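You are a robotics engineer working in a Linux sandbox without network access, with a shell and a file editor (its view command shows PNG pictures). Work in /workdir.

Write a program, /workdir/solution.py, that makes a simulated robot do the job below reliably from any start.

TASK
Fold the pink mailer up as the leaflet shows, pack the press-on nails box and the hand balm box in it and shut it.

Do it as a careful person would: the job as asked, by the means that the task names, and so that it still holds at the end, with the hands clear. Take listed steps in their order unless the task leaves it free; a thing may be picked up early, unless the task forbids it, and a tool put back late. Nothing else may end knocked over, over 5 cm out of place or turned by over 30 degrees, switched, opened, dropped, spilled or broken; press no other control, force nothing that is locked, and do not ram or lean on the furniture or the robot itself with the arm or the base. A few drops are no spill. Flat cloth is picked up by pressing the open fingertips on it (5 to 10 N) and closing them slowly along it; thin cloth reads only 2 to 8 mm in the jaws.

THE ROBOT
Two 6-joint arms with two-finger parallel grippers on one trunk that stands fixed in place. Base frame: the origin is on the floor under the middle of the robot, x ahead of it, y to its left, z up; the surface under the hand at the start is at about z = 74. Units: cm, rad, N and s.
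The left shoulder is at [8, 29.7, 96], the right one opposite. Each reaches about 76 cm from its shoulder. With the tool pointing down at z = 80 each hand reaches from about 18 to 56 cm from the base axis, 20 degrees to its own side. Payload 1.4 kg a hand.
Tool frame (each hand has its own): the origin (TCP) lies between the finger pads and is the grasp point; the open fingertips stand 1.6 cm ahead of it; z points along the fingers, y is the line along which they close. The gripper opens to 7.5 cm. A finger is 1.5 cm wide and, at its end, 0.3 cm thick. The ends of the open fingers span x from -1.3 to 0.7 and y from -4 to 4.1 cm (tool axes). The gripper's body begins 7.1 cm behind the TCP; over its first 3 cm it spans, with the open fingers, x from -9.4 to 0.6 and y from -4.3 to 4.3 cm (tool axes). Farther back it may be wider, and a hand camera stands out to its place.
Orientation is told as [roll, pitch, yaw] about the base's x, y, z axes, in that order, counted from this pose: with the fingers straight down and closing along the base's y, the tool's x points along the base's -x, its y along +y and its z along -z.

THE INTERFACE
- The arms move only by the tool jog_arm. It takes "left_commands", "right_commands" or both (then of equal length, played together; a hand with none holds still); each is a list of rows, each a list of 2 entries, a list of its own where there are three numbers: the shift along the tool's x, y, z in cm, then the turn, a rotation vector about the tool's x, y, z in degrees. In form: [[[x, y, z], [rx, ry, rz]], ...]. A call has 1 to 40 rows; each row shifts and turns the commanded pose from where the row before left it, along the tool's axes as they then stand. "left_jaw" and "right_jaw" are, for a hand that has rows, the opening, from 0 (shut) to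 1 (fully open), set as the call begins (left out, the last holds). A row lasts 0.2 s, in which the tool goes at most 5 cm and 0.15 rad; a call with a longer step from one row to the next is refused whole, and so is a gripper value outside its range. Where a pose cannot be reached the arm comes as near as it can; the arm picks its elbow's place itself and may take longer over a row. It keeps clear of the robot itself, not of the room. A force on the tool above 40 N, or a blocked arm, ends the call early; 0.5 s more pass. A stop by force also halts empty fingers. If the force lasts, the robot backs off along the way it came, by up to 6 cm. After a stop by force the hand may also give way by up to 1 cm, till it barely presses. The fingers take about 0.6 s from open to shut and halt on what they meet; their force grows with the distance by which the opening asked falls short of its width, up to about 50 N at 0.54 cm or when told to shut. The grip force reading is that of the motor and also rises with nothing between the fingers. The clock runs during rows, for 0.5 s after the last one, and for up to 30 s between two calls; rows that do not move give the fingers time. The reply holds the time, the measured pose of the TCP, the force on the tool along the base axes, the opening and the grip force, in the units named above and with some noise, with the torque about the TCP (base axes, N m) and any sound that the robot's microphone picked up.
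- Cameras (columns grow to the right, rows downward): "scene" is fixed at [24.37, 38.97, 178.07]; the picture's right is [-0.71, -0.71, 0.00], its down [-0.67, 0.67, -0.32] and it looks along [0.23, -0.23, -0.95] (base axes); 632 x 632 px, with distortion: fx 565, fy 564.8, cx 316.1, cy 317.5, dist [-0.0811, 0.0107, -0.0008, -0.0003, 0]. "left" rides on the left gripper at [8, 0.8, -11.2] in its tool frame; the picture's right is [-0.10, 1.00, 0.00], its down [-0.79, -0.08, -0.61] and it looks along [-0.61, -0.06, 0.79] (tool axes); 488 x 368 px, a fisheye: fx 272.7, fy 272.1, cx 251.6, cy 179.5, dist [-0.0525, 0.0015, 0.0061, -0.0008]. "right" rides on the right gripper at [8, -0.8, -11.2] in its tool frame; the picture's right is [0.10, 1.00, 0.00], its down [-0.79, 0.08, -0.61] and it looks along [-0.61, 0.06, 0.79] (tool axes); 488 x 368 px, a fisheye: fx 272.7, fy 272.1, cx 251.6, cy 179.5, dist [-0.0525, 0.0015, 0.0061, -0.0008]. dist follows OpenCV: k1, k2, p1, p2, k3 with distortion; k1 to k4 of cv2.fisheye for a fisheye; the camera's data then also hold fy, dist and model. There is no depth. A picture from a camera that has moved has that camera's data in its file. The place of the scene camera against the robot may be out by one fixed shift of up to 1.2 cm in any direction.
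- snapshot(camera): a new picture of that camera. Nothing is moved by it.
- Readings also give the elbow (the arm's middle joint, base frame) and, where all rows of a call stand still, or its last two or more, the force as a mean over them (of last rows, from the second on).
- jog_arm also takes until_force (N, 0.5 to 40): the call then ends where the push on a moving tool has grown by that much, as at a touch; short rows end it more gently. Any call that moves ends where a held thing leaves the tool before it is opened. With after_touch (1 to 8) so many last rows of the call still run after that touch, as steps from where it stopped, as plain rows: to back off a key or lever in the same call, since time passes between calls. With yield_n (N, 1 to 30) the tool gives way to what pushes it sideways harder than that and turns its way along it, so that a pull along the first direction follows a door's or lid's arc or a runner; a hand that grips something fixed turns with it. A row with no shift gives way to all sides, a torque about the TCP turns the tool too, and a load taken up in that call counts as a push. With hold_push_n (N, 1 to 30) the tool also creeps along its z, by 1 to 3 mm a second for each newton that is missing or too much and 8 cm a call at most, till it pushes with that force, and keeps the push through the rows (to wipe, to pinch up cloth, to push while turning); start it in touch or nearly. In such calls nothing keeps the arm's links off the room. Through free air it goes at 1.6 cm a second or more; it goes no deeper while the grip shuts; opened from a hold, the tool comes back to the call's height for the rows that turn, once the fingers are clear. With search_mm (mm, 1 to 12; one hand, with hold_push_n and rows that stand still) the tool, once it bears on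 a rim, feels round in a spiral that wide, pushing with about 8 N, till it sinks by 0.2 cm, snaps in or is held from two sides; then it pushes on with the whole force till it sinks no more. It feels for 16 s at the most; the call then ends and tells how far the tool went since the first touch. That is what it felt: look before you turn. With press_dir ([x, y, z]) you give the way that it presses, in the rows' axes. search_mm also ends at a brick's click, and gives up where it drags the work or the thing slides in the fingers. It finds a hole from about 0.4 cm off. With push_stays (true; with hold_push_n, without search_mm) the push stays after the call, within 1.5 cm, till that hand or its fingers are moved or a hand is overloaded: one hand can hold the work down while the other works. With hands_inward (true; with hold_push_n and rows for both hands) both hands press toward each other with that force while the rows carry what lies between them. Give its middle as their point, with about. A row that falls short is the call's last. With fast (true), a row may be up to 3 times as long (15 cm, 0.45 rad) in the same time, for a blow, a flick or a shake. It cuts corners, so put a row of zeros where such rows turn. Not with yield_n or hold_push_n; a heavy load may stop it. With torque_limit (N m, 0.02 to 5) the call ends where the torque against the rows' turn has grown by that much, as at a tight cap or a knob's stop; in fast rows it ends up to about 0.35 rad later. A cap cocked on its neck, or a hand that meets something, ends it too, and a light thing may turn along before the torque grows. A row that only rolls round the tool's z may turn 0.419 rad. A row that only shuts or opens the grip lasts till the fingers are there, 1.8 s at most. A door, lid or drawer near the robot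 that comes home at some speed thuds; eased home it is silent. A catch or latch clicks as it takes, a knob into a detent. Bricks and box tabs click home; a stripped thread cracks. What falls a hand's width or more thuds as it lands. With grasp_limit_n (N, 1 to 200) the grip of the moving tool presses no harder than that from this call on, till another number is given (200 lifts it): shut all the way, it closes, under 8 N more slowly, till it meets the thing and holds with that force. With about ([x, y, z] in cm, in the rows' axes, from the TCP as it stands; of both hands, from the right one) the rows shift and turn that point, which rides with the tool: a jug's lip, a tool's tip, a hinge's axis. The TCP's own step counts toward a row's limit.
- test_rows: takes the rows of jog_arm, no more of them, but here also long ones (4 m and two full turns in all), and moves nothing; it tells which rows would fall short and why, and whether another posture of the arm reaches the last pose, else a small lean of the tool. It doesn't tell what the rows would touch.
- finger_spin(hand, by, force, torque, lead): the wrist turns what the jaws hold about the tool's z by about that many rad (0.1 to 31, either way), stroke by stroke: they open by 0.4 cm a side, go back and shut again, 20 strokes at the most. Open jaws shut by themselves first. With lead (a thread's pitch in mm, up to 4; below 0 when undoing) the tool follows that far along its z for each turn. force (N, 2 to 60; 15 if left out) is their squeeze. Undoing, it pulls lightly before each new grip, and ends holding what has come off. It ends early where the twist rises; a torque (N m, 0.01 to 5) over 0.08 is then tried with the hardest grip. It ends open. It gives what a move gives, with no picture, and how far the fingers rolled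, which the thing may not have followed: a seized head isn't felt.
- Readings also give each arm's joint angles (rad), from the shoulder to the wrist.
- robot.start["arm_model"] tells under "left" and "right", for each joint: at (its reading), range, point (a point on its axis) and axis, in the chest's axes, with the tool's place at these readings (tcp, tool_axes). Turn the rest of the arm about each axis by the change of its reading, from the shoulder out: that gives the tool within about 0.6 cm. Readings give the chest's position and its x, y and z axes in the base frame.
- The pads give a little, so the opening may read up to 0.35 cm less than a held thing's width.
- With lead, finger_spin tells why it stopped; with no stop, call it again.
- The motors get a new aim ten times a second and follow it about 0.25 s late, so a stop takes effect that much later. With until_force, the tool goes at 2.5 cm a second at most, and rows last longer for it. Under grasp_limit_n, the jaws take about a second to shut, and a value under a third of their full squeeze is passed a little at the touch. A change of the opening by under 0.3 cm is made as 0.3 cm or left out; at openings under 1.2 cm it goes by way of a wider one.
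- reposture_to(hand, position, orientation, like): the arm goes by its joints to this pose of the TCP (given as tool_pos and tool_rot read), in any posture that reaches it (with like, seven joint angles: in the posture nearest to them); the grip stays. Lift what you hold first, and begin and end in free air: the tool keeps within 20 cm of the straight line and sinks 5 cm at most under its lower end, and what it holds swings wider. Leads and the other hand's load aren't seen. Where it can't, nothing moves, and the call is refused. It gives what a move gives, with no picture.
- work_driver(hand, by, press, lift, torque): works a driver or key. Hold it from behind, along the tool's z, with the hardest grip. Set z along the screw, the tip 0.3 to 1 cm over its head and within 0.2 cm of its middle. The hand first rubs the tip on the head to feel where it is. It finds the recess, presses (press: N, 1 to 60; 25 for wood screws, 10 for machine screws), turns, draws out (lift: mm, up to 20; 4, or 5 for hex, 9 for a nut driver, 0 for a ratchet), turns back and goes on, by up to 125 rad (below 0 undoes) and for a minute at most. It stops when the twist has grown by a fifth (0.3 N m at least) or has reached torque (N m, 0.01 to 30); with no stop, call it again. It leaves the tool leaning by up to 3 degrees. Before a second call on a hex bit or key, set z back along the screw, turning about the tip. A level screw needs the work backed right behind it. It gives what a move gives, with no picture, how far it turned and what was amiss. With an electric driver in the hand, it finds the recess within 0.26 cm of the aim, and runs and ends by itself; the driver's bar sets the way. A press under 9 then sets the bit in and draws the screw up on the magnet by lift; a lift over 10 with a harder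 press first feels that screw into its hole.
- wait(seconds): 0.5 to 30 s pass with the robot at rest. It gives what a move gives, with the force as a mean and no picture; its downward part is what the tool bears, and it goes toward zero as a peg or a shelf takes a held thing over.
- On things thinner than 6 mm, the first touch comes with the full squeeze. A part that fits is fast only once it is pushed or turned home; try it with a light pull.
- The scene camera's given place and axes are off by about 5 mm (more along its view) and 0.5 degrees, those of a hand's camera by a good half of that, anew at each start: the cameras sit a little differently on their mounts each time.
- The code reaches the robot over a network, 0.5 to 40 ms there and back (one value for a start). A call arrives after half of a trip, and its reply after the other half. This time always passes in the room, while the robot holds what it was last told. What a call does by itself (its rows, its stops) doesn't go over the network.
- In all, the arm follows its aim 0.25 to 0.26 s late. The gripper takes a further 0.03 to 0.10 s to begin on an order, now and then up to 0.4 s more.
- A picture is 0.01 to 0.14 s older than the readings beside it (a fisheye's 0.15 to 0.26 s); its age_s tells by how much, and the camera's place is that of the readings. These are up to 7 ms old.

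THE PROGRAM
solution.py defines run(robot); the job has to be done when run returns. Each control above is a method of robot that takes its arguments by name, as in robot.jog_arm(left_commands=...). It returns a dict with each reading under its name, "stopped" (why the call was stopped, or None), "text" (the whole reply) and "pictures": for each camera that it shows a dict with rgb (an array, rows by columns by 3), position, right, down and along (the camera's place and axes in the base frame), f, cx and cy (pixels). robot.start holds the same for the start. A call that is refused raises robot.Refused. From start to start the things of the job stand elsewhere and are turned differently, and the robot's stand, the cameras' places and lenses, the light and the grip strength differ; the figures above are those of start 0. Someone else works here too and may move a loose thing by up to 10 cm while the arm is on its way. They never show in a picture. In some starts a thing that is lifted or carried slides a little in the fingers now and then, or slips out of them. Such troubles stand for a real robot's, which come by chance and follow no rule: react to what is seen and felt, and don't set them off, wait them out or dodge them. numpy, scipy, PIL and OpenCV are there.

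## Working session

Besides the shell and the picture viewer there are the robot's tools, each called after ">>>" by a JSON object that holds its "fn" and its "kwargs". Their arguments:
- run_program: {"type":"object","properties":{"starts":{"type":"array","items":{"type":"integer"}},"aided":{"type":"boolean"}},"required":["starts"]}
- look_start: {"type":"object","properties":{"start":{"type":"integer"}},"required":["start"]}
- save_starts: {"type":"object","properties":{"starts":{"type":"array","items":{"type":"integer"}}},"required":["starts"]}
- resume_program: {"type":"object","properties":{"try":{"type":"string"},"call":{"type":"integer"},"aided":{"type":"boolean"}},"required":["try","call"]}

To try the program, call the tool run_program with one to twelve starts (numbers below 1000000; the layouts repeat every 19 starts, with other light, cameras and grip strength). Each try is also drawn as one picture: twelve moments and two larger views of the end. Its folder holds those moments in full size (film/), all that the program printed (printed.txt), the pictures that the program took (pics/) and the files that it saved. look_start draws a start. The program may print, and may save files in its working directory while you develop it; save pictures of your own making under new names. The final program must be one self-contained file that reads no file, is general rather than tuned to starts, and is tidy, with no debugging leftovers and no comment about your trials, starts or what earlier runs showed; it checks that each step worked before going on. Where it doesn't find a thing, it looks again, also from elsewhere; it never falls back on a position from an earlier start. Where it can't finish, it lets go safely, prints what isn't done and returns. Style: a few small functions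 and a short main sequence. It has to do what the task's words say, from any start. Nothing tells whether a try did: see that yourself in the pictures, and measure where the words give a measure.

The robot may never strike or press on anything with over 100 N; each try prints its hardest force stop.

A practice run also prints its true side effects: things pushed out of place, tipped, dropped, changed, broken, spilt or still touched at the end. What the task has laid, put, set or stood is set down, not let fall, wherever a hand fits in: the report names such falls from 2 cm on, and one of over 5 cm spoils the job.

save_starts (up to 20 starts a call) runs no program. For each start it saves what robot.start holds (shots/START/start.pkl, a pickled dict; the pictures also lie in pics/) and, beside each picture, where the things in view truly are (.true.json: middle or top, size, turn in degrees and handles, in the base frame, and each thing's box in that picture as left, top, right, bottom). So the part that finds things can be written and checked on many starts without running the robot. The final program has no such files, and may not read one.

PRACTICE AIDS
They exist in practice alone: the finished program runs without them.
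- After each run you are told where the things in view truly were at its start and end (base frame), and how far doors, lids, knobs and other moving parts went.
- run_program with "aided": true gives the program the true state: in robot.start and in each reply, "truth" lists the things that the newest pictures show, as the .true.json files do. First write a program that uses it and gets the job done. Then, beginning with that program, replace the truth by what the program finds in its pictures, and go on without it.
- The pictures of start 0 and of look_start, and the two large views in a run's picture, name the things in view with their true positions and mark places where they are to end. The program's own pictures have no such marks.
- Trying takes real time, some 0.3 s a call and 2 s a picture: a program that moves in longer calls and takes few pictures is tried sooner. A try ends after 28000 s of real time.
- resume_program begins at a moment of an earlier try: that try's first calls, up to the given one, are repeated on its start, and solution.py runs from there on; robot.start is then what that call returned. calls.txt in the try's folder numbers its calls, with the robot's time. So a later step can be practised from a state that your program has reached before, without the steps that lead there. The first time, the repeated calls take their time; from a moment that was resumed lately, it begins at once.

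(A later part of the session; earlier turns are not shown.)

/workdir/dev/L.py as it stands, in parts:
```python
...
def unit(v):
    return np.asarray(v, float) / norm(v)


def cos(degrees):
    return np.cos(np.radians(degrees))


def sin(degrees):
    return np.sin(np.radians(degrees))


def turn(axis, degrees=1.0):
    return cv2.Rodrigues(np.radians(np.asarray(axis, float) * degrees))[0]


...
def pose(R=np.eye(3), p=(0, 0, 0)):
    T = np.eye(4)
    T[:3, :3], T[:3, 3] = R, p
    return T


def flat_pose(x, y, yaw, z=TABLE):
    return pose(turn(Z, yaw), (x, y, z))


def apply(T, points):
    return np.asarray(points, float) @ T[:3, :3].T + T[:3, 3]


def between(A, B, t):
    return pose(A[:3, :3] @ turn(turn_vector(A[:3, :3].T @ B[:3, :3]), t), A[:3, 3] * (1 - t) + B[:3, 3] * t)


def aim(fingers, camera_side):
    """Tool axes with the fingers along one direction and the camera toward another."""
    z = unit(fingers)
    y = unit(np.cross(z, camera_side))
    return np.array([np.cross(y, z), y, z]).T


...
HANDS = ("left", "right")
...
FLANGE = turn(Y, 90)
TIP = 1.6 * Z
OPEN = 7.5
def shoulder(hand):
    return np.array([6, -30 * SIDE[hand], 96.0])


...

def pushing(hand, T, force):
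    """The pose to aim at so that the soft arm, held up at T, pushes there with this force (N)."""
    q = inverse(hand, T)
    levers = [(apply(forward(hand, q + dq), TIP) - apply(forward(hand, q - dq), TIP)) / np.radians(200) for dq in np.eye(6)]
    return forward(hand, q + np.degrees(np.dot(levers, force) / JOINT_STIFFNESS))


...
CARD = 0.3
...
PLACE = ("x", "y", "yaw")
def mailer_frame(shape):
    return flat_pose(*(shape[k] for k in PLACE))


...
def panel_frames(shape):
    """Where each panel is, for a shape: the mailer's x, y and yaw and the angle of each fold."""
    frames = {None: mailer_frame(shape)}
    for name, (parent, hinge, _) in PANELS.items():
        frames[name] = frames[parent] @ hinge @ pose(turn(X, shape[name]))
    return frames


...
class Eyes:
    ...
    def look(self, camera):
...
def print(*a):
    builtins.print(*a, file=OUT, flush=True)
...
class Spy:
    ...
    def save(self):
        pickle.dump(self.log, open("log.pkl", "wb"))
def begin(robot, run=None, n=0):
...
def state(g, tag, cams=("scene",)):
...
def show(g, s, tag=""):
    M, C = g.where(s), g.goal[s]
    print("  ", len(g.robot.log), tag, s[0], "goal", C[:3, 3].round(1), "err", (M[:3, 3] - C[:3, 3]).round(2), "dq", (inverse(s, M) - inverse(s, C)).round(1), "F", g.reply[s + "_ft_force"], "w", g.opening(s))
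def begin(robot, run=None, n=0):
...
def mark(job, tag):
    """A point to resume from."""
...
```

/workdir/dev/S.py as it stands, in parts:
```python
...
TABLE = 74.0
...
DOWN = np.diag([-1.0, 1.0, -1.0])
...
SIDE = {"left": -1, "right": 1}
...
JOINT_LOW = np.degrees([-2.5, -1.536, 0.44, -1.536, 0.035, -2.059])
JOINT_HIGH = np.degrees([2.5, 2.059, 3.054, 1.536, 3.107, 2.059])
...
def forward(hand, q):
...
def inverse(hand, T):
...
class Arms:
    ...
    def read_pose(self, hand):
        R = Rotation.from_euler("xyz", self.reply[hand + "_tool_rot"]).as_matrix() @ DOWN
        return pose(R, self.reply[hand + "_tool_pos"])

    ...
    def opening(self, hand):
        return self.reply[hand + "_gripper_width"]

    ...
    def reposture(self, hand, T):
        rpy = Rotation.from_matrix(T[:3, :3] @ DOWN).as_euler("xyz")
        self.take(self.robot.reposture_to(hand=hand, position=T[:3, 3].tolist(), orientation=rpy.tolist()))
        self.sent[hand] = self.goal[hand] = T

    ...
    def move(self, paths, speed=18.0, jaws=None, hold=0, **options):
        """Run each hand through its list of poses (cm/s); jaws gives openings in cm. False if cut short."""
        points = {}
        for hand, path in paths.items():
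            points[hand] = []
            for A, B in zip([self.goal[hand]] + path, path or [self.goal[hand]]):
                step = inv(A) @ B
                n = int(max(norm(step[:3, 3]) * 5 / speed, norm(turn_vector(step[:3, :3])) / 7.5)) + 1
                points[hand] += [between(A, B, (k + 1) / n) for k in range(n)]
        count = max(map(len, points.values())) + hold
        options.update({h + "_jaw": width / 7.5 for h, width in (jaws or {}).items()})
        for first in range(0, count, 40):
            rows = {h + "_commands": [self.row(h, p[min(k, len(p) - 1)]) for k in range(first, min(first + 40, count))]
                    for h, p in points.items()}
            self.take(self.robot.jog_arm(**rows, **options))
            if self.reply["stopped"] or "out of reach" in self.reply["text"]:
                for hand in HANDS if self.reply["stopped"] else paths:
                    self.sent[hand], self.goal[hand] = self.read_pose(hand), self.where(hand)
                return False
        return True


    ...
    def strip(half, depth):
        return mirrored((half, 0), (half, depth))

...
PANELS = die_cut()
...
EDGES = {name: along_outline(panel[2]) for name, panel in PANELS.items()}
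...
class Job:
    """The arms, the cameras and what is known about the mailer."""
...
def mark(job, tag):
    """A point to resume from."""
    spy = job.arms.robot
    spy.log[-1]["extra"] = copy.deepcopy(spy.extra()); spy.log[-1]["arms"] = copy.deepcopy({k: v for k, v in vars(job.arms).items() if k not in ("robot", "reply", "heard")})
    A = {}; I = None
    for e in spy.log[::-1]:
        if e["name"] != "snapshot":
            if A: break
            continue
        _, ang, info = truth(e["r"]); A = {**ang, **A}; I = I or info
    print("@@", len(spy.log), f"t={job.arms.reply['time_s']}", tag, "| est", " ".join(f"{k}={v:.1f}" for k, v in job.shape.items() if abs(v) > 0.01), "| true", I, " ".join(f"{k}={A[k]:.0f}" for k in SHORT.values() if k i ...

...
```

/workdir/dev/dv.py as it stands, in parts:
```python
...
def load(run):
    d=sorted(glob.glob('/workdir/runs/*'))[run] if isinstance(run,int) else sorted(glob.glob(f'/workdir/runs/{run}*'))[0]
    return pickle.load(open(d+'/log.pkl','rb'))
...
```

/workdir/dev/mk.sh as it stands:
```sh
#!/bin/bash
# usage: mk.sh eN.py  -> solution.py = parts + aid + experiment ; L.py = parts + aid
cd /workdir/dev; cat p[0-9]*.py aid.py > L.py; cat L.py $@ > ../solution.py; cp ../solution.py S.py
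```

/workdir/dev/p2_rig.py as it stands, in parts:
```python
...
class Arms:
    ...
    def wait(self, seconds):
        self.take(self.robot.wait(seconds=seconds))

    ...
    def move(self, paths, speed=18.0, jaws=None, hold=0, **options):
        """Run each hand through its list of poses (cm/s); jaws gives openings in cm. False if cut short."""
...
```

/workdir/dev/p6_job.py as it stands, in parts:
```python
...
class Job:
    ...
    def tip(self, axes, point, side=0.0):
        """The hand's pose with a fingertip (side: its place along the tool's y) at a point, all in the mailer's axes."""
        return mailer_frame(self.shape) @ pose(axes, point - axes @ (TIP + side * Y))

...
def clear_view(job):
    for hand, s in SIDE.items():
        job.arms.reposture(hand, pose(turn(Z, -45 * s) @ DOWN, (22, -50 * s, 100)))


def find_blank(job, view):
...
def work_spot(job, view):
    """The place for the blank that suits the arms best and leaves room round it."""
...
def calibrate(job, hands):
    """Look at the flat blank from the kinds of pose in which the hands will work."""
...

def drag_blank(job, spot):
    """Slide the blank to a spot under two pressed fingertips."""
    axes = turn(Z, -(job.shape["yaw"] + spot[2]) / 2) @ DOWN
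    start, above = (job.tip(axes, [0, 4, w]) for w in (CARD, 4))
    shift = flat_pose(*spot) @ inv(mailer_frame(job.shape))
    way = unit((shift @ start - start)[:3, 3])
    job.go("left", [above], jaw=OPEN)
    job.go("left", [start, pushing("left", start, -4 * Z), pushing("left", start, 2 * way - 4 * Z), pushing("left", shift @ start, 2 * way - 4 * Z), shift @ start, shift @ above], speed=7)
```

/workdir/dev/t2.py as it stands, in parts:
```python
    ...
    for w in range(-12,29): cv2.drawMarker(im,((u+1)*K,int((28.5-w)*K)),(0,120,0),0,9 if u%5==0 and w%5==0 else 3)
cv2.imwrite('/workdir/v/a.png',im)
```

>>> {"fn": "resume_program", "kwargs": {"try": "017_start10", "call": 10, "aided": true}}

```text
start 10: the program ran to its end; ended at 65 s after 25 calls; force stops 0; side effects: none; picture: runs/019_start10/film.png
truly, at the start (base frame, cm): pink mailer middle [23.1, 21.4, 74.1], turned -75.0 degrees; press-on nails box middle [42.0, -9.3, 75.6], turned -92.0 degrees; pink mailer inside top [23.5, 21.5, 74.3], turned -75.0 degrees; hand balm box middle [51.3, -9.6, 75.6], turned -92.0 degrees; pink mailer back wall middle [31.3, 23.7, 74.1], turned to -0.0 degrees (shut 90.0, open 0.0); pink mailer lid middle [39.4, 25.9, 74.1], turned to -0.0 degrees (shut 90.0, open 0.0); pink mailer right back ear middle [34.2, 12.5, 74.1], turned to 0.0 degrees (shut 90.0, open 0.0); pink mailer right lid wing middle [42.2, 15.9, 74.1], turned to 0.0 degrees (shut 90.0, open 0.0); pink mailer right outer wall middle [26.3, 9.6, 74.1], turned to -0.0 degrees (shut 90.0, open 0.0); pink mailer left back ear middle [28.2, 34.7, 74.1], turned to 0.0 degrees (shut 90.0, open 0.0); guest towel middle [23.6, -39.0, 76.1], its own corners [[19.2, -34.2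, 74.3], [25.2, -40.5, 74.6], [31.5, -49.0, 74.6], [28.8, -28.4, 74.5]], 35% lying open; pink mailer left lid wing middle [36.8, 35.9, 74.1], turned to 0.0 degrees (shut 90.0, open 0.0); pink mailer tuck flap middle [47.2, 28.0, 74.1], turned to -0.0 degrees (shut 90.0, open 0.0); pink mailer right wall top middle [27.2, 6.5, 74.1], turned to 0.0 degrees (shut 90.0, open 0.0); pink mailer left outer wall middle [19.8, 33.2, 74.1], turned to -0.0 degrees (shut 90.0, open 0.0); pink mailer front wall middle [14.9, 19.1, 74.1], turned to 0.0 degrees (shut 90.0, open 0.0)
truly, at the end (base frame, cm): pink mailer middle [27.9, 22.0, 74.2], turned -78.0 degrees; press-on nails box middle [42.0, -9.3, 75.6], turned -92.0 degrees; pink mailer inside top [28.3, 22.1, 74.3], turned -78.0 degrees; hand balm box middle [51.3, -9.6, 75.6], turned -92.0 degrees; pink mailer right inner wall middle [31.6, 3.8, 74.1], turned to 0.1 degrees (shut 90.0, open 0.0); pink mailer right wall top middle [31.0, 6.9, 74.2], turned to -0.1 degrees (shut 90.0, open 0.0); pink mailer right outer wall middle [30.3, 10.0, 74.2], turned to 0.0 degrees (shut 90.0, open 0.0); pink mailer back wall middle [36.3, 23.8, 74.2], turned to -0.0 degrees (shut 90.0, open 0.0); pink mailer left back ear middle [33.8, 35.0, 74.2], turned to 0.1 degrees (shut 90.0, open 0.0); pink mailer right back ear middle [38.4, 12.5, 74.2], turned to 0.0 degrees (shut 90.0, open 0.0); pink mailer lid middle [44.5, 25.4, 74.2], turned to 0.0 degrees (shut 90.0, open 0.0); pink mailer left lid wing middle [42.5, 35.6, 74.2], turned to 0.0 degrees (shut 90.0, open 0.0); pink mailer right front ear middle [21.9, 9.1, 74.2], turned to 0.0 degrees (shut 90.0, open 0.0); pink mailer left outer wall middle [25.4, 34.0, 74.2], turned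 to 0.0 degrees (shut 90.0, open 0.0); pink mailer left wall top middle [24.8, 37.2, 74.2], turned to 0.0 degrees (shut 90.0, open 0.0); pink mailer left inner wall middle [24.1, 40.3, 74.2], turned to 0.0 degrees (shut 90.0, open 0.0)
truly, parts that move: pink mailer back wall turns from 90 (shut) to 0 (open) degrees: -0 at the start, -0 to -0 on the way, -0 at the end; pink mailer lid turns from 90 (shut) to 0 (open) degrees: -0 at the start, -0 to -0 on the way, 0 at the end; pink mailer right back ear turns from 90 (shut) to 0 (open) degrees: 0 at the start, 0 to 0 on the way, 0 at the end; pink mailer right lid wing turns from 90 (shut) to 0 (open) degrees: 0 at the start, 0 to 0 on the way, 0 at the end; pink mailer right outer wall turns from 90 (shut) to 0 (open) degrees: -0 at the start, -0 to -0 on the way, 0 at the end; pink mailer left back ear turns from 90 (shut) to 0 (open) degrees: 0 at the start, 0 to 0.1 on the way, 0.1 at the end; pink mailer left lid wing turns from 90 (shut) to 0 (open) degrees: 0 at the start, 0 to 0 on the way, 0 at the end; pink mailer tuck flap turns from 90 (shut) to 0 (open) degrees: -0 at the start, -0 to -0 on the way, -0 at the end
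```

```bash
cd /workdir && cat runs/019*/out.txt | cut -c1-250
```

```text
(8, 2, 0) 4 0.5 -> [6.4 1.5 1. ] 20.9
(0, 0, -20) 4 0.5 -> [  0.2  -0.4 -12. ] 27.0
(0, 0, 15) 8 0.5 -> [-0.2  0.4 12. ] 33.4
(-6, 0, 0) 8 0.5 -> [-5.7  0.   0. ] 39.7
(0, -4, -15) 8 0 -> [ 0.  -2.4 -6. ] 45.9
(7, 0, 0) 8 0 -> [ 3.7 -0.3  1. ] 52.2
(0, 6, 0) 8 0.5 -> [0.1 5.  1. ] 58.5
(0, -5, 0) 12 0.3 -> [ 0.3 -3.2  0. ] 64.8
```

```bash
cd /workdir/dev
python3 - <<'E'
s=open('p2_rig.py').read()
s=s.replace("TIP = 1.6 * Z","TIP = np.array([0.4, 0, 1.6])")
s=s.replace('''def pushing(hand''','''def reaching(hand, point, least=0):
    """The pose with the fingertips at a point, leaning toward the shoulder as far as the reach asks for."""
    out = (point - shoulder(hand)) * [1, 1, 0]
    lean = np.clip(2 * (norm(out) - 42), least, 45)
    axes = aim(unit(out) * sin(lean) - Z * cos(lean), -out)
    return pose(axes, point - axes @ TIP)


def raised(T, height):
    return pose(p=height * Z) @ T


def landing(hand, T, force):
    """A path that comes down softly at T and then presses there."""
    return [raised(T, 1), raised(T, 0.45), T] + [pushing(hand, T, -f * Z) for f in np.linspace(0, force, int(force / 4) + 2)[1:]]


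def pushing(hand''')
open('p2_rig.py','w').write(s)
s=open('p6_job.py').read()
s=s[:s.index("def drag_blank")]+'''def drag_blank(job, spot):
    """Slide the blank toward a spot under a pressed fingertip of each hand."""
    paths = {}
    for hand, point in (("left", (-6, 9, CARD)), ("right", (16, 1, CARD))):
        way = [reaching(hand, apply(between(mailer_frame(job.shape), flat_pose(*spot), t), point)) for t in np.linspace(0, 1, 12)]
        pull = (way[-1] - way[0])[:3, 3]
        pressed = [pushing(hand, T, pull * min(4, k + 1) / max(norm(pull), 1) - 7 * Z) for k, T in enumerate(way)]
        paths[hand] = [raised(way[0], 4)] + landing(hand, way[0], 7) + pressed + [pressed[-1], way[-1], raised(way[-1], 7)]
    job.arms.move({hand: path[:1] for hand, path in paths.items()}, jaws=dict.fromkeys(HANDS, 0))
    job.arms.move(paths)


def set_out_blank(job):
    clear_view(job)
    view = job.eyes.look("scene")
    find_blank(job, view)
    spot = work_spot(job, view)
    for _ in range(4):
        if norm((np.array([job.shape[k] for k in PLACE]) - spot) * (1, 0.7, 0.3)) < 1.2:
            break
        drag_blank(job, spot)
        print(spot, find_blank(job, job.eyes.look("scene"))); mark(job, "drag")
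    print(calibrate(job, HANDS)); mark(job, "cal")
'''
open('p6_job.py','w').write(s)
E
cat > p7_fold.py <<'E'


# ---------------------------------------------------------------- folding

class Crease:
    """Poses of an open hand whose outer finger works round one crease."""

    def __init__(self, job, hand, panel, along, camera, lean, opening):
        self.job, self.hand, self.panel, self.along, self.opening = job, hand, panel, along, opening
        self.frame = panel_frames({**job.shape, panel: 0})[panel]
        camera = X * np.sign((inv(mailer_frame(job.shape)) @ self.frame)[:3, 0] @ camera)
        self.axes = aim(-Z * cos(lean) - camera * sin(lean), camera)
        self.finger = TIP + np.sign(self.axes[1, 1]) * opening / 2 * Y

    def at(self, angle, radius, back=25, drop=0.0):
        axes = turn(X, -back) @ self.axes
        return self.frame @ pose(axes, [self.along, radius * cos(angle), radius * sin(angle) - drop] - axes @ self.finger)

    def go(self, path, **options):
        return self.job.go(self.hand, path, self.opening, **options)

    def slide_in(self, start, end, back=25):
        way = [self.at(0, r, back) for r in np.arange(start, end - 0.01, -0.7)]
        return landing(self.hand, way[0], 1.5) + [pushing(self.hand, T, -1.5 * Z) for T in way[1:]]


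def pin(job, hand, point):
    T = reaching(hand, apply(mailer_frame(job.shape), (*point, CARD)), 30)
    job.go(hand, [raised(T, 8)], OPEN)
    job.go(hand, landing(hand, T, 11))
E
cat > e8.py <<'E'

def run(robot):
    job = begin(robot); g = job.arms
    try:
        set_out_blank(job)
        T = job.tip(aim((sin(35), 0, -cos(35)), -X), (-6, 5, CARD))
        c = Crease(job, "right", "front", 0, X, 25, 4)
        g.move({"left": [raised(T, 4)], "right": [raised(c.at(0, 7), 4)]}, jaws={"right": 4})
        job.go("left", landing("left", T, 11)); mark(job, "pinned")
        c.go(c.slide_in(7, 3.5)); show(g, "right"); state(g, "in", ("right",))
        c.go([c.at(25, 3.5), c.at(50, 3.5)]); show(g, "right"); state(g, "up", ("right",))
        c.along = -5
        c.go([c.at(45, 7.3), c.at(20, 7.3)]); state(g, "rel", ("right",))
        c.go(c.slide_in(7, 3.5)); show(g, "right"); state(g, "in", ("right",))
        c.go([c.at(a, 3.5) for a in (30, 60, 90, 120, 145, 160, 172, 185)]); show(g, "right"); state(g, "down", ("right",))
        g.wait(4)
        c.go([c.at(a, 3.8) for a in (150, 120, 90, 65)] + [raised(c.at(65, 4), 5)]); state(g, "rest", ("right", "scene", "left"))
    finally:
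        g.robot.save()
E
./mk.sh e8.py
```

```text
(no output)
```

>>> {"fn": "run_program", "kwargs": {"starts": [8,10], "aided": true}}

```text
start 8: the program crashed; ended at 3 s after 3 calls; force stops 0; side effects: none; picture: runs/020_start8/film.png
truly, at the start (base frame, cm): pink mailer middle [26.1, 8.5, 74.1], turned -93.0 degrees; press-on nails box middle [46.8, -28.3, 75.6], turned -105.0 degrees; pink mailer inside top [26.5, 8.5, 74.3], turned -93.0 degrees; hand balm box middle [55.8, -30.7, 75.6], turned -105.0 degrees; guest towel middle [23.6, -49.0, 76.1], its own corners [[19.2, -44.2, 74.3], [25.2, -50.5, 74.6], [31.5, -59.0, 74.6], [28.8, -38.4, 74.5]], 35% lying open; pink mailer back wall middle [34.7, 8.0, 74.1], turned to -0.0 degrees (shut 90.0, open 0.0); pink mailer front wall middle [17.6, 8.9, 74.1], turned to 0.0 degrees (shut 90.0, open 0.0); pink mailer left outer wall middle [26.8, 20.7, 74.1], turned to -0.0 degrees (shut 90.0, open 0.0); pink mailer right outer wall middle [25.5, -3.7, 74.1], turned to -0.0 degrees (shut 90.0, open 0.0); pink mailer left back ear middle [35.1, 19.5, 74.1], turned to 0.0 degrees (shut 90.0, open 0.0); pink mailer left front ear middle [18.3, 20.4, 74.1], turned to -0.0 degrees (shut 90.0, open 0.0); pink mailer right back ear middle [33.9, -3.4, 74.1], turned to 0.0 degrees (shut 90.0, open 0.0); pink mailer right front ear middle [17.1, -2.5, 74.1], turned to -0.0 degrees (shut 90.0, open 0.0); pink mailer left wall top middle [26.9, 24.0, 74.1], turned to 0.0 degrees (shut 90.0, open 0.0); pink mailer right wall top middle [25.3, -7.0, 74.1], turned to 0.0 degrees (shut 90.0, open 0.0); pink mailer lid middle [43.1, 7.6, 74.1], turned to -0.0 degrees (shut 90.0, open 0.0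)
truly, at the end (base frame, cm): pink mailer middle [26.1, 8.5, 74.1], turned -93.0 degrees; press-on nails box middle [46.8, -28.3, 75.6], turned -105.0 degrees; pink mailer inside top [26.5, 8.5, 74.3], turned -93.0 degrees; hand balm box middle [55.8, -30.7, 75.6], turned -105.0 degrees; guest towel middle [23.6, -49.0, 76.1], its own corners [[19.2, -44.2, 74.3], [25.2, -50.5, 74.6], [31.5, -59.0, 74.6], [28.8, -38.4, 74.5]], 35% lying open; staff t-shirt middle [30.6, 63.8, 79.0], its own corners (two of the hem, then the upper outer ends) [[34.9, 73.8, 74.6], [33.1, 70.5, 74.5], [26.6, 73.5, 77.5], [28.1, 73.5, 74.8]], the middle of its top edge [28.4, 58.0, 82.2], 12% lying open; wash tub middle [30.0, 63.5, 78.0], turned 0.0 degrees; pink mailer left inner wall middle [27.1, 27.1, 74.1], turned to 0.0 degrees (shut 90.0, open 0.0); pink mailer left wall top middle [26.9, 24.0, 74.1], turned to 0.0 degrees (shut 90.0, open 0.0); pink mailer left outer wall middle [26.8, 20.7, 74.1], turned to -0.0 degrees (shut 90.0, open 0.0); pink mailer left front ear middle [18.3, 20.4, 74.1], turned to -0.0 degrees (shut 90.0, open 0.0); pink mailer left back ear middle [35.1, 19.5, 74.1], turned to 0.0 degrees (shut 90.0, open 0.0); order board middle [51.2, -29.4, 74.4], turned -105.0 degrees
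truly, parts that move: pink mailer back wall turns from 90 (shut) to 0 (open) degrees: -0 at the start, -0 to -0 on the way, -0 at the end; pink mailer front wall turns from 90 (shut) to 0 (open) degrees: 0 at the start, 0 to 0 on the way, 0 at the end; pink mailer left outer wall turns from 90 (shut) to 0 (open) degrees: -0 at the start, -0 to -0 on the way, -0 at the end; pink mailer right outer wall turns from 90 (shut) to 0 (open) degrees: -0 at the start, -0 to -0 on the way, -0 at the end; pink mailer left back ear turns from 90 (shut) to 0 (open) degrees: 0 at the start, 0 to 0 on the way, 0 at the end; pink mailer left front ear turns from 90 (shut) to 0 (open) degrees: -0 at the start, -0 to -0 on the way, -0 at the end; pink mailer right back ear turns from 90 (shut) to 0 (open) degrees: 0 at the start, 0 to 0 on the way, 0 at the end; pink mailer right front ear turns from 90 (shut) to 0 (open) degrees: -0 at the start, -0 to -0 on the way, -0 at the end
Traceback (most recent call last):
  File "solution.py", line 692, in run
    set_out_blank(job)
    ~~~~~~~~~~~~~^^^^^
  File "solution.py", line 571, in set_out_blank
    drag_blank(job, spot)
    ~~~~~~~~~~^^^^^^^^^^^
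  File "solution.py", line 555, in drag_blank
    way = [reaching(hand, apply(between(mailer_frame(job.shape), flat_pose(*spot), t), point)) for t in np.linspace(0, 1, 12)]
           ^^^^^^^^
NameError: name 'reaching' is not defined

start 10: the program crashed; ended at 3 s after 3 calls; force stops 0; side effects: none; picture: runs/020_start10/film.png
truly, at the start (base frame, cm): pink mailer middle [23.1, 21.4, 74.1], turned -75.0 degrees; press-on nails box middle [42.0, -9.3, 75.6], turned -92.0 degrees; pink mailer inside top [23.5, 21.5, 74.3], turned -75.0 degrees; hand balm box middle [51.3, -9.6, 75.6], turned -92.0 degrees; pink mailer back wall middle [31.3, 23.7, 74.1], turned to -0.0 degrees (shut 90.0, open 0.0); pink mailer lid middle [39.4, 25.9, 74.1], turned to -0.0 degrees (shut 90.0, open 0.0); pink mailer right back ear middle [34.2, 12.5, 74.1], turned to 0.0 degrees (shut 90.0, open 0.0); pink mailer right lid wing middle [42.2, 15.9, 74.1], turned to 0.0 degrees (shut 90.0, open 0.0); pink mailer right outer wall middle [26.3, 9.6, 74.1], turned to -0.0 degrees (shut 90.0, open 0.0); pink mailer left back ear middle [28.2, 34.7, 74.1], turned to 0.0 degrees (shut 90.0, open 0.0); guest towel middle [23.6, -39.0, 76.1], its own corners [[19.2, -34.2, 74.3], [25.2, -40.5, 74.6], [31.5, -49.0, 74.6], [28.8, -28.4, 74.5]], 35% lying open; pink mailer left lid wing middle [36.8, 35.9, 74.1], turned to 0.0 degrees (shut 90.0, open 0.0); pink mailer tuck flap middle [47.2, 28.0, 74.1], turned to -0.0 degrees (shut 90.0, open 0.0); pink mailer right wall top middle [27.2, 6.5, 74.1], turned to 0.0 degrees (shut 90.0, open 0.0); pink mailer left outer wall middle [19.8, 33.2, 74.1], turned to -0.0 degrees (shut 90.0, open 0.0); pink mailer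 front wall middle [14.9, 19.1, 74.1], turned to 0.0 degrees (shut 90.0, open 0.0)
truly, at the end (base frame, cm): pink mailer middle [23.1, 21.4, 74.1], turned -75.0 degrees; press-on nails box middle [42.0, -9.3, 75.6], turned -92.0 degrees; pink mailer inside top [23.5, 21.5, 74.3], turned -75.0 degrees; hand balm box middle [51.3, -9.6, 75.6], turned -92.0 degrees; guest towel middle [23.6, -39.0, 76.1], its own corners [[19.2, -34.2, 74.3], [25.2, -40.5, 74.6], [31.5, -49.0, 74.6], [28.8, -28.4, 74.5]], 35% lying open; pink mailer left inner wall middle [18.1, 39.4, 74.1], turned to 0.0 degrees (shut 90.0, open 0.0); pink mailer left wall top middle [19.0, 36.3, 74.1], turned to 0.0 degrees (shut 90.0, open 0.0); pink mailer left back ear middle [28.2, 34.7, 74.1], turned to 0.0 degrees (shut 90.0, open 0.0); pink mailer left outer wall middle [19.8, 33.2, 74.1], turned to -0.0 degrees (shut 90.0, open 0.0); staff t-shirt middle [30.6, 73.8, 79.0], its own corners (two of the hem, then the upper outer ends) [[34.9, 83.8, 74.6], [33.1, 80.5, 74.5], [26.6, 83.5, 77.5], [28.1, 83.5, 74.8]], the middle of its top edge [28.4, 68.0, 82.2], 12% lying open; pink mailer left lid wing middle [36.8, 35.9, 74.1], turned to 0.0 degrees (shut 90.0, open 0.0); wash tub middle [30.0, 73.5, 78.0], turned 0.0 degrees; pink mailer left front ear middle [11.9, 30.2, 74.1], turned to -0.0 degrees (shut 90.0, open 0.0); pink mailer back wall middle [31.3, 23.7, 74.1], turned to -0.0 degrees (shut 90.0, open 0.0); pink mailer lid middle [39.4, 25.9, 74.1], turned to -0.0 degrees (shut 90.0, open 0.0); pink mailer front wall middle [14.9, 19.1, 74.1], turned to 0.0 degrees (shut 90.0, open 0.0)
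truly, parts that move: pink mailer back wall turns from 90 (shut) to 0 (open) degrees: -0 at the start, -0 to -0 on the way, -0 at the end; pink mailer lid turns from 90 (shut) to 0 (open) degrees: -0 at the start, -0 to -0 on the way, -0 at the end; pink mailer right back ear turns from 90 (shut) to 0 (open) degrees: 0 at the start, 0 to 0 on the way, 0 at the end; pink mailer right lid wing turns from 90 (shut) to 0 (open) degrees: 0 at the start, 0 to 0 on the way, 0 at the end; pink mailer right outer wall turns from 90 (shut) to 0 (open) degrees: -0 at the start, -0 to -0 on the way, -0 at the end; pink mailer left back ear turns from 90 (shut) to 0 (open) degrees: 0 at the start, 0 to 0 on the way, 0 at the end; pink mailer left lid wing turns from 90 (shut) to 0 (open) degrees: 0 at the start, 0 to 0 on the way, 0 at the end; pink mailer tuck flap turns from 90 (shut) to 0 (open) degrees: -0 at the start, -0 to -0 on the way, -0 at the end
Traceback (most recent call last):
  File "solution.py", line 692, in run
    set_out_blank(job)
    ~~~~~~~~~~~~~^^^^^
  File "solution.py", line 571, in set_out_blank
    drag_blank(job, spot)
    ~~~~~~~~~~^^^^^^^^^^^
  File "solution.py", line 555, in drag_blank
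    way = [reaching(hand, apply(between(mailer_frame(job.shape), flat_pose(*spot), t), point)) for t in np.linspace(0, 1, 12)]
           ^^^^^^^^
NameError: name 'reaching' is not defined
```

```bash
cd /workdir && cat runs/020*/out.txt | cut -c1-200
```

```text
(no output)
```

```bash
cd /workdir/dev && python3 - <<'E'
s=open('p1_geo.py').read()
s=s.replace("TIP = 1.6 * Z","TIP = np.array([0.4, 0, 1.6])")
s+='''

def raised(T, height):
    return pose(p=height * Z) @ T


def landing(hand, T, force):
    """A path that comes down softly at T and then presses there."""
    return [raised(T, 1), raised(T, 0.45), T] + [pushing(hand, T, -f * Z) for f in np.linspace(0, force, int(force / 4) + 2)[1:]]


def reaching(hand, point, least=0):
    """The pose with the fingertips at a point, leaning toward the shoulder as far as the reach asks for."""
    out = (point - shoulder(hand)) * [1, 1, 0]
    lean = np.clip(2 * (norm(out) - 42), least, 45)
    axes = aim(unit(out) * sin(lean) - Z * cos(lean), -out)
    return pose(axes, point - axes @ TIP)
'''
open('p1_geo.py','w').write(s)
E
cat > dry.py <<'E'
"""Kinematic dry run: job = dry(spot, folds); call steps; prints per move: joint room, hand-hand gap, table/plate clearance, card hits."""
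import robot_dev, sys
import S
from S import *
from scipy.spatial import cKDTree
def hand_points(hand, w):
    P, tag = [], []
    for b in np.arange(0, 8.8, 0.5):
        x0 = np.interp(b, [0, 5, 6.5], [-.55, -5.3, -9.4]); th = np.interp(b, [0, 7.3], [.3, 2.85])
        for x in np.linspace(x0, .6, int((.6 - x0) / .5) + 2):
            for s in (-1, 1):
                for t in np.linspace(0, th, int(th / .6) + 2):
                    P.append((x, s * (w / 2 + t), 1.6 - b)); tag.append("tip" if b < 1.1 else "fing")
    for x in np.arange(-9.4, .7, 1):
        for y in np.linspace(-4.3, 4.3, 9):
            for z in (-7.1, -8.1, -9.1, -10.1): P.append((x, y, z)); tag.append("body")
    for a in range(0, 360, 20):
        for z in np.arange(-10, -20.1, -1): P.append((-4.4 + 3.1 * cos(a), 3.1 * sin(a), z)); tag.append("motor")
        for e in range(-75, 76, 25): P.append((8 + 1.9 * cos(a) * cos(e), -.8 * SIDE[hand] + 1.9 * sin(a) * cos(e), -11.6 + 1.9 * sin(e))); tag.append("cam")
    for t in np.linspace(0, 1, 16): P.append((-1.5 + 9.5 * t, 0, -13 + 1.4 * t)); tag.append("cam")
    return np.array(P), np.array(tag)
def card_hits(P, tag, shape, margin=0.0):
    out = {}
    for n, F in panel_frames(shape).items():
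        if n is None: continue
        Q = apply(inv(F), P); o = np.array(PANELS[n][2], np.float32)
        near = np.nonzero((abs(Q[:, 2]) < 0.27) & (Q[:, 0] > o[:, 0].min() - margin) & (Q[:, 0] < o[:, 0].max() + margin) & (Q[:, 1] > o[:, 1].min() - margin) & (Q[:, 1] < o[:, 1].max() + margin) & ((tag != "tip") | (P[:, 2] > TABLE + 1)))[0]
        if abs(F[2, 2]) > .99 and F[2, 3] < TABLE + .5: continue
        for i in near:
            d = cv2.pointPolygonTest(o, (float(Q[i, 0]), float(Q[i, 1])), True)
            if d > -margin: out[n + ":" + tag[i]] = max(out.get(n + ":" + tag[i], -9), d)
    return out
class Fake:
    Refused = ValueError
    def __init__(self):
        self.start = pickle.load(open("/workdir/shots/8/start.pkl", "rb")); self.r = dict(self.start); self.t = 0; self.log = []; self.verbose = True; self.worst = {}
        self.T = {h: pose(Rotation.from_euler("xyz", self.r[h + "_tool_rot"]).as_matrix() @ DOWN, self.r[h + "_tool_pos"]) for h in HANDS}; self.w = dict.fromkeys(HANDS, 7.5); self.trace = []
    def reply(self):
        r = dict(self.r, time_s=round(self.t, 1), stopped=None, text="")
        for h, T in self.T.items():
            r[h + "_tool_pos"], r[h + "_tool_rot"], r[h + "_gripper_width"] = T[:3, 3], Rotation.from_matrix(T[:3, :3] @ DOWN).as_euler("xyz"), max(self.w[h], .25)
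        return r
    def wait(self, seconds): self.t += seconds; return self.reply()
    def reposture_to(self, hand, position, orientation):
        self.T[hand] = pose(Rotation.from_euler("xyz", orientation).as_matrix() @ DOWN, position); self.t += 1.5; return self.reply()
    def jog_arm(self, **kw):
        n = max(len(kw.get(h + "_commands", [])) for h in HANDS); self.t += .2 * n + .5
        for h in HANDS:
            if h + "_jaw" in kw:
                assert h + "_commands" in kw and 0 <= kw[h + "_jaw"] <= 1
                self.w[h] = 7.5 * kw[h + "_jaw"]
        H = {h: hand_points(h, self.w[h]) for h in HANDS}; m = {}; hits = {}
        def low(k, v): m[k] = min(m.get(k, 99), v)
        for k in range(n):
            P = {}
            for h in HANDS:
                if h + "_commands" in kw:
                    p, r = kw[h + "_commands"][k]; assert norm(p) <= 5 and norm(r) <= 8.59
                    self.T[h] = self.T[h] @ pose(turn(r), p)
                P[h] = apply(self.T[h], H[h][0]); tag = H[h][1]
                if h + "_commands" in kw:
                    low("table", P[h][(tag != "tip") & (tag != "fing"), 2].min() - TABLE)
                    low("plate", np.maximum(P[h][:, 0] - 15, P[h][:, 2] - 84.5).min())
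                for key, d in card_hits(P[h], tag, self.job.shape, .4).items():
                    key = h[0].upper() + ">" + key; hits[key] = max(hits.get(key, (-9, 0)), (round(d, 1), k))
            low("hands", cKDTree(P["left"][::2]).query(P["right"][::2])[0].min())
            self.trace.append((dict(self.T), dict(self.w), dict(self.job.shape)))
        m.update(self.room); self.room.clear()
        f = sys._getframe(1); names = []
        while f:
            if f.f_code.co_name not in ("move", "go", "<module>"): names.append(f"{f.f_code.co_name}:{f.f_lineno - f.f_code.co_firstlineno}")
            f = f.f_back
        lim = dict(table=1, plate=2, hands=2.2)
        bad = " ".join(f"{k}={v:.1f}" for k, v in m.items() if v < lim.get(k, 5)) + " " + " ".join(f"{k}{v[0]}@{v[1]}" for k, v in hits.items() if self.verbose or not k.endswith(("tip", "fing")))
        if bad.strip(): print(f"  t={self.t:.0f} #{len(self.trace)}", ">".join(names[::-1][-2:]), f"n={n}", bad)
        return self.reply()
def dry(spot, verbose=True, **folds):
    R = Fake(); job = R.job = Job(R); R.verbose = verbose; R.room = {}
    job.shape.update(zip(PLACE, spot)); job.shape.update({k.replace("_", " "): v for k, v in folds.items()})
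    old = job.arms.command
    def command(h, T):
        q = inverse(h, T); room = np.minimum(q - JOINT_LOW, JOINT_HIGH - q); k = f"{h[0]}J{room.argmin() + 1}"
        R.room[k] = min(R.room.get(k, 99), room.min() - 10 * norm((forward(h, q) - T)[:3, 3])); return old(h, T)
    job.arms.command = command
    job.track = lambda *a, **k: 1.0
    S.mark = S.show = lambda *a, **k: None
    S.state = lambda *a, **k: (None, {})
    for h, s in SIDE.items(): job.arms.reposture(h, job.tip(aim((-.3 * s, .3, -1), (s, -1, 0)), (12 * s, 0, 10)))
    print("spot", spot)
    return job
def draw(items, eyes=((-60, 0, 20), (0, -60, 12), (0.1, 0, 60)), path="/workdir/v/a.png", scale=8, size=(400, 300), centre=(0, 3, 6)):
    """items: list of (T dict, w dict, shape); orthographic views from base-frame directions."""
    rows = []
    for T, w, shape in items:
        ims = []
        for e in eyes:
            f = unit(e); r = unit(np.cross(Z, f)); u = np.cross(f, r); c = apply(mailer_frame(shape), centre)
            px = lambda P: np.round(np.c_[(P - c) @ r * scale + size[0] / 2, size[1] / 2 - (P - c) @ u * scale]).astype(np.int32)
            im = np.full((size[1], size[0], 3), 255, np.uint8)
            for h in T:
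                for x, y in px(apply(T[h], hand_points(h, w[h])[0])): cv2.circle(im, (int(x), int(y)), 1, (220, 160, 100) if h == "left" else (120, 200, 120), -1)
            for n, F in panel_frames(shape).items():
                if n: cv2.polylines(im, [px(apply(F, EDGES[n]))], True, (120, 0, 220), 1, cv2.LINE_AA)
            ims.append(im)
        rows.append(np.hstack(ims))
    cv2.imwrite(path, np.vstack(rows))
E
cat > t.py <<'E'
from dry import *
for spot in ((35,10,-86),(34,21,-94),(34,29,-86)):
    job=dry(spot)
    S.begin=lambda *a: job; S.set_out_blank=lambda j: drag_blank(j,spot); job.arms.robot.save=lambda:0
    S.run(None)
E
./mk.sh e8.py; python3 t.py
```

```text
spot (35, 10, -86)
  t=12 #37 run:6 n=10 plate=0.6 
  t=16 #52 run:8 n=9 plate=-1.1 
  t=18 #57 run:11 n=3 plate=0.2 
  t=20 #66 run:12 n=9 plate=-0.8 
spot (34, 21, -94)
  t=13 #42 run:6 n=13 plate=-0.0 
  t=17 #57 run:8 n=9 plate=-1.5 
  t=19 #62 run:11 n=3 plate=-0.8 
  t=21 #71 run:12 n=9 plate=-1.7 
  t=23 #79 run:13 n=8 hands=2.2 
spot (34, 29, -86)
  t=14 #45 run:6 n=14 plate=-0.1 
  t=18 #60 run:8 n=9 plate=-2.1 
  t=20 #65 run:11 n=3 plate=-0.6 
  t=22 #74 run:12 n=9 plate=-1.7 
```

```bash
cd /workdir/dev && sed -i 's/back=25/back=15/g' p7_fold.py && sed -i 's/0, X, 25, 4)/0, X, 18, 4)/; s/c.at(0, 7)/c.at(0, 6.7)/; s/slide_in(7, 3.5)/slide_in(6.7, 3.2)/; s/7.3)/7)/g' e8.py && ./mk.sh e8.py; python3 t.py
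```

```text
spot (35, 10, -86)
  t=12 #37 run:6 n=10 plate=2.0 
  t=16 #52 run:8 n=9 plate=1.0 
  t=18 #57 run:11 n=3 plate=1.9 
  t=20 #66 run:12 n=9 plate=1.4 
  t=22 #74 run:13 n=8 hands=1.4 
spot (34, 21, -94)
  t=13 #42 run:6 n=13 plate=1.5 
  t=17 #57 run:8 n=9 plate=0.8 
  t=19 #62 run:11 n=3 plate=1.1 
  t=21 #71 run:12 n=9 plate=0.5 
  t=23 #79 run:13 n=8 hands=0.6 
  t=29 #85 run:15 n=6 hands=2.0 
spot (34, 29, -86)
  t=14 #45 run:6 n=14 plate=0.7 rJ3=-36.3 
  t=18 #60 run:8 n=9 plate=-0.3 rJ3=-32.8 
  t=19 #63 run:9 n=3 rJ3=-48.1 
  t=20 #66 run:11 n=3 plate=1.3 rJ3=-21.7 
  t=22 #75 run:12 n=9 plate=0.5 
  t=24 #83 run:13 n=8 hands=1.5 rJ3=-23.3 
  t=30 #89 run:15 n=6 rJ3=-23.8 
```

>>> {"fn": "run_program", "kwargs": {"starts": [8,10], "aided": true}}

```text
start 8: the program ran to its end; ended at 46 s after 36 calls; force stops 0; side effects: order box is still touched; order box back is still touched; picture: runs/021_start8/film.png
truly, at the start (base frame, cm): pink mailer middle [26.1, 8.5, 74.1], turned -93.0 degrees; press-on nails box middle [46.8, -28.3, 75.6], turned -105.0 degrees; pink mailer inside top [26.5, 8.5, 74.3], turned -93.0 degrees; hand balm box middle [55.8, -30.7, 75.6], turned -105.0 degrees; guest towel middle [23.6, -49.0, 76.1], its own corners [[19.2, -44.2, 74.3], [25.2, -50.5, 74.6], [31.5, -59.0, 74.6], [28.8, -38.4, 74.5]], 35% lying open; pink mailer back wall middle [34.7, 8.0, 74.1], turned to -0.0 degrees (shut 90.0, open 0.0); pink mailer front wall middle [17.6, 8.9, 74.1], turned to 0.0 degrees (shut 90.0, open 0.0); pink mailer left outer wall middle [26.8, 20.7, 74.1], turned to -0.0 degrees (shut 90.0, open 0.0); pink mailer right outer wall middle [25.5, -3.7, 74.1], turned to -0.0 degrees (shut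 90.0, open 0.0); pink mailer left back ear middle [35.1, 19.5, 74.1], turned to 0.0 degrees (shut 90.0, open 0.0); pink mailer left front ear middle [18.3, 20.4, 74.1], turned to -0.0 degrees (shut 90.0, open 0.0); pink mailer right back ear middle [33.9, -3.4, 74.1], turned to 0.0 degrees (shut 90.0, open 0.0); pink mailer right front ear middle [17.1, -2.5, 74.1], turned to -0.0 degrees (shut 90.0, open 0.0); pink mailer left wall top middle [26.9, 24.0, 74.1], turned to 0.0 degrees (shut 90.0, open 0.0); pink mailer right wall top middle [25.3, -7.0, 74.1], turned to 0.0 degrees (shut 90.0, open 0.0); pink mailer lid middle [43.1, 7.6, 74.1], turned to -0.0 degrees (shut 90.0, open 0.0)
truly, at the end (base frame, cm): pink mailer middle [36.4, 10.5, 74.1], turned -84.0 degrees; press-on nails box middle [46.8, -28.3, 75.6], turned -105.0 degrees; pink mailer inside top [36.8, 10.5, 74.3], turned -84.0 degrees; hand balm box middle [55.8, -30.7, 75.6], turned -105.0 degrees; pink mailer left back ear middle [43.5, 22.8, 74.2], turned to 0.1 degrees (shut 90.0, open 0.0); pink mailer left outer wall middle [35.1, 22.7, 74.2], turned to 0.0 degrees (shut 90.0, open 0.0); pink mailer back wall middle [44.9, 11.5, 74.1], turned to -0.0 degrees (shut 90.0, open 0.0); pink mailer left wall top middle [34.7, 25.9, 74.2], turned to 0.0 degrees (shut 90.0, open 0.0); pink mailer front wall middle [27.9, 9.6, 74.2], turned to 0.0 degrees (shut 90.0, open 0.0); pink mailer right front ear middle [29.3, -1.8, 74.2], turned to 0.0 degrees (shut 90.0, open 0.0); pink mailer left lid wing middle [52.2, 22.7, 74.2], turned to 0.1 degrees (shut 90.0, open 0.0); pink mailer left inner wall middle [34.3, 29.1, 74.2], turned to 0.0 degrees (shut 90.0, open 0.0); pink mailer lid middle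 [53.3, 12.4, 74.1], turned to 0.0 degrees (shut 90.0, open 0.0); pink mailer left front ear middle [26.8, 21.0, 74.2], turned to 0.0 degrees (shut 90.0, open 0.0); pink mailer right outer wall middle [37.8, -1.7, 74.2], turned to 0.0 degrees (shut 90.0, open 0.0); pink mailer right wall top middle [38.1, -4.9, 74.2], turned to -0.1 degrees (shut 90.0, open 0.0)
truly, parts that move: pink mailer back wall turns from 90 (shut) to 0 (open) degrees: -0 at the start, -0 to -0 on the way, -0 at the end; pink mailer front wall turns from 90 (shut) to 0 (open) degrees: 0 at the start, 0 to 0 on the way, 0 at the end; pink mailer left outer wall turns from 90 (shut) to 0 (open) degrees: -0 at the start, -0 to -0 on the way, 0 at the end; pink mailer right outer wall turns from 90 (shut) to 0 (open) degrees: -0 at the start, -0 to -0 on the way, 0 at the end; pink mailer left back ear turns from 90 (shut) to 0 (open) degrees: 0 at the start, 0 to 0.1 on the way, 0.1 at the end; pink mailer left front ear turns from 90 (shut) to 0 (open) degrees: -0 at the start, -0 to -0 on the way, 0 at the end; pink mailer right back ear turns from 90 (shut) to 0 (open) degrees: 0 at the start, 0 to 0 on the way, 0 at the end; pink mailer right front ear turns from 90 (shut) to 0 (open) degrees: -0 at the start, -0 to -0 on the way, 0 at the end

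start 10: the program ran to its end; ended at 43 s after 36 calls; force stops 0; side effects: order box is still touched; order box back is still touched; picture: runs/021_start10/film.png
truly, at the start (base frame, cm): pink mailer middle [23.1, 21.4, 74.1], turned -75.0 degrees; press-on nails box middle [42.0, -9.3, 75.6], turned -92.0 degrees; pink mailer inside top [23.5, 21.5, 74.3], turned -75.0 degrees; hand balm box middle [51.3, -9.6, 75.6], turned -92.0 degrees; pink mailer back wall middle [31.3, 23.7, 74.1], turned to -0.0 degrees (shut 90.0, open 0.0); pink mailer lid middle [39.4, 25.9, 74.1], turned to -0.0 degrees (shut 90.0, open 0.0); pink mailer right back ear middle [34.2, 12.5, 74.1], turned to 0.0 degrees (shut 90.0, open 0.0); pink mailer right lid wing middle [42.2, 15.9, 74.1], turned to 0.0 degrees (shut 90.0, open 0.0); pink mailer right outer wall middle [26.3, 9.6, 74.1], turned to -0.0 degrees (shut 90.0, open 0.0); pink mailer left back ear middle [28.2, 34.7, 74.1], turned to 0.0 degrees (shut 90.0, open 0.0); guest towel middle [23.6, -39.0, 76.1], its own corners [[19.2, -34.2, 74.3], [25.2, -40.5, 74.6], [31.5, -49.0, 74.6], [28.8, -28.4, 74.5]], 35% lying open; pink mailer left lid wing middle [36.8, 35.9, 74.1], turned to 0.0 degrees (shut 90.0, open 0.0); pink mailer tuck flap middle [47.2, 28.0, 74.1], turned to -0.0 degrees (shut 90.0, open 0.0); pink mailer right wall top middle [27.2, 6.5, 74.1], turned to 0.0 degrees (shut 90.0, open 0.0); pink mailer left outer wall middle [19.8, 33.2, 74.1], turned to -0.0 degrees (shut 90.0, open 0.0); pink mailer front wall middle [14.9, 19.1, 74.1], turned to 0.0 degrees (shut 90.0, open 0.0)
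truly, at the end (base frame, cm): pink mailer middle [34.3, 21.2, 74.1], turned -91.0 degrees; press-on nails box middle [42.0, -9.3, 75.6], turned -92.0 degrees; pink mailer inside top [34.7, 21.2, 74.3], turned -91.0 degrees; hand balm box middle [51.3, -9.6, 75.6], turned -92.0 degrees; pink mailer left back ear middle [42.8, 32.6, 74.2], turned to 0.0 degrees (shut 90.0, open 0.0); pink mailer left outer wall middle [34.4, 33.4, 74.2], turned to 0.0 degrees (shut 90.0, open 0.0); pink mailer back wall middle [42.8, 21.1, 74.1], turned to -0.0 degrees (shut 90.0, open 0.0); pink mailer left wall top middle [34.5, 36.7, 74.2], turned to 0.0 degrees (shut 90.0, open 0.0); pink mailer front wall middle [25.8, 21.3, 74.2], turned to 0.1 degrees (shut 90.0, open 0.0); pink mailer right front ear middle [25.7, 9.8, 74.2], turned to 0.0 degrees (shut 90.0, open 0.0); pink mailer left lid wing middle [51.4, 31.3, 74.2], turned to 0.0 degrees (shut 90.0, open 0.0); pink mailer left inner wall middle [34.5, 39.8, 74.2], turned to 0.0 degrees (shut 90.0, open 0.0); pink mailer right outer wall middle [34.1, 8.9, 74.2], turned to 0.0 degrees (shut 90.0, open 0.0); pink mailer lid middle [51.2, 21.0, 74.1], turned to 0.0 degrees (shut 90.0, open 0.0); pink mailer left front ear middle [26.0, 32.8, 74.2], turned to 0.0 degrees (shut 90.0, open 0.0); pink mailer right wall top middle [34.1, 5.7, 74.2], turned to -0.2 degrees (shut 90.0, open 0.0)
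truly, parts that move: pink mailer back wall turns from 90 (shut) to 0 (open) degrees: -0 at the start, -0 to -0 on the way, -0 at the end; pink mailer lid turns from 90 (shut) to 0 (open) degrees: -0 at the start, -0 to -0 on the way, 0 at the end; pink mailer right back ear turns from 90 (shut) to 0 (open) degrees: 0 at the start, 0 to 0 on the way, 0 at the end; pink mailer right lid wing turns from 90 (shut) to 0 (open) degrees: 0 at the start, 0 to 0 on the way, 0 at the end; pink mailer right outer wall turns from 90 (shut) to 0 (open) degrees: -0 at the start, -0 to -0 on the way, 0 at the end; pink mailer left back ear turns from 90 (shut) to 0 (open) degrees: 0 at the start, 0 to 0 on the way, 0 at the end; pink mailer left lid wing turns from 90 (shut) to 0 (open) degrees: 0 at the start, 0 to 0 on the way, 0 at the end; pink mailer tuck flap turns from 90 (shut) to 0 (open) degrees: -0 at the start, -0 to -0 on the way, 0 at the end
```

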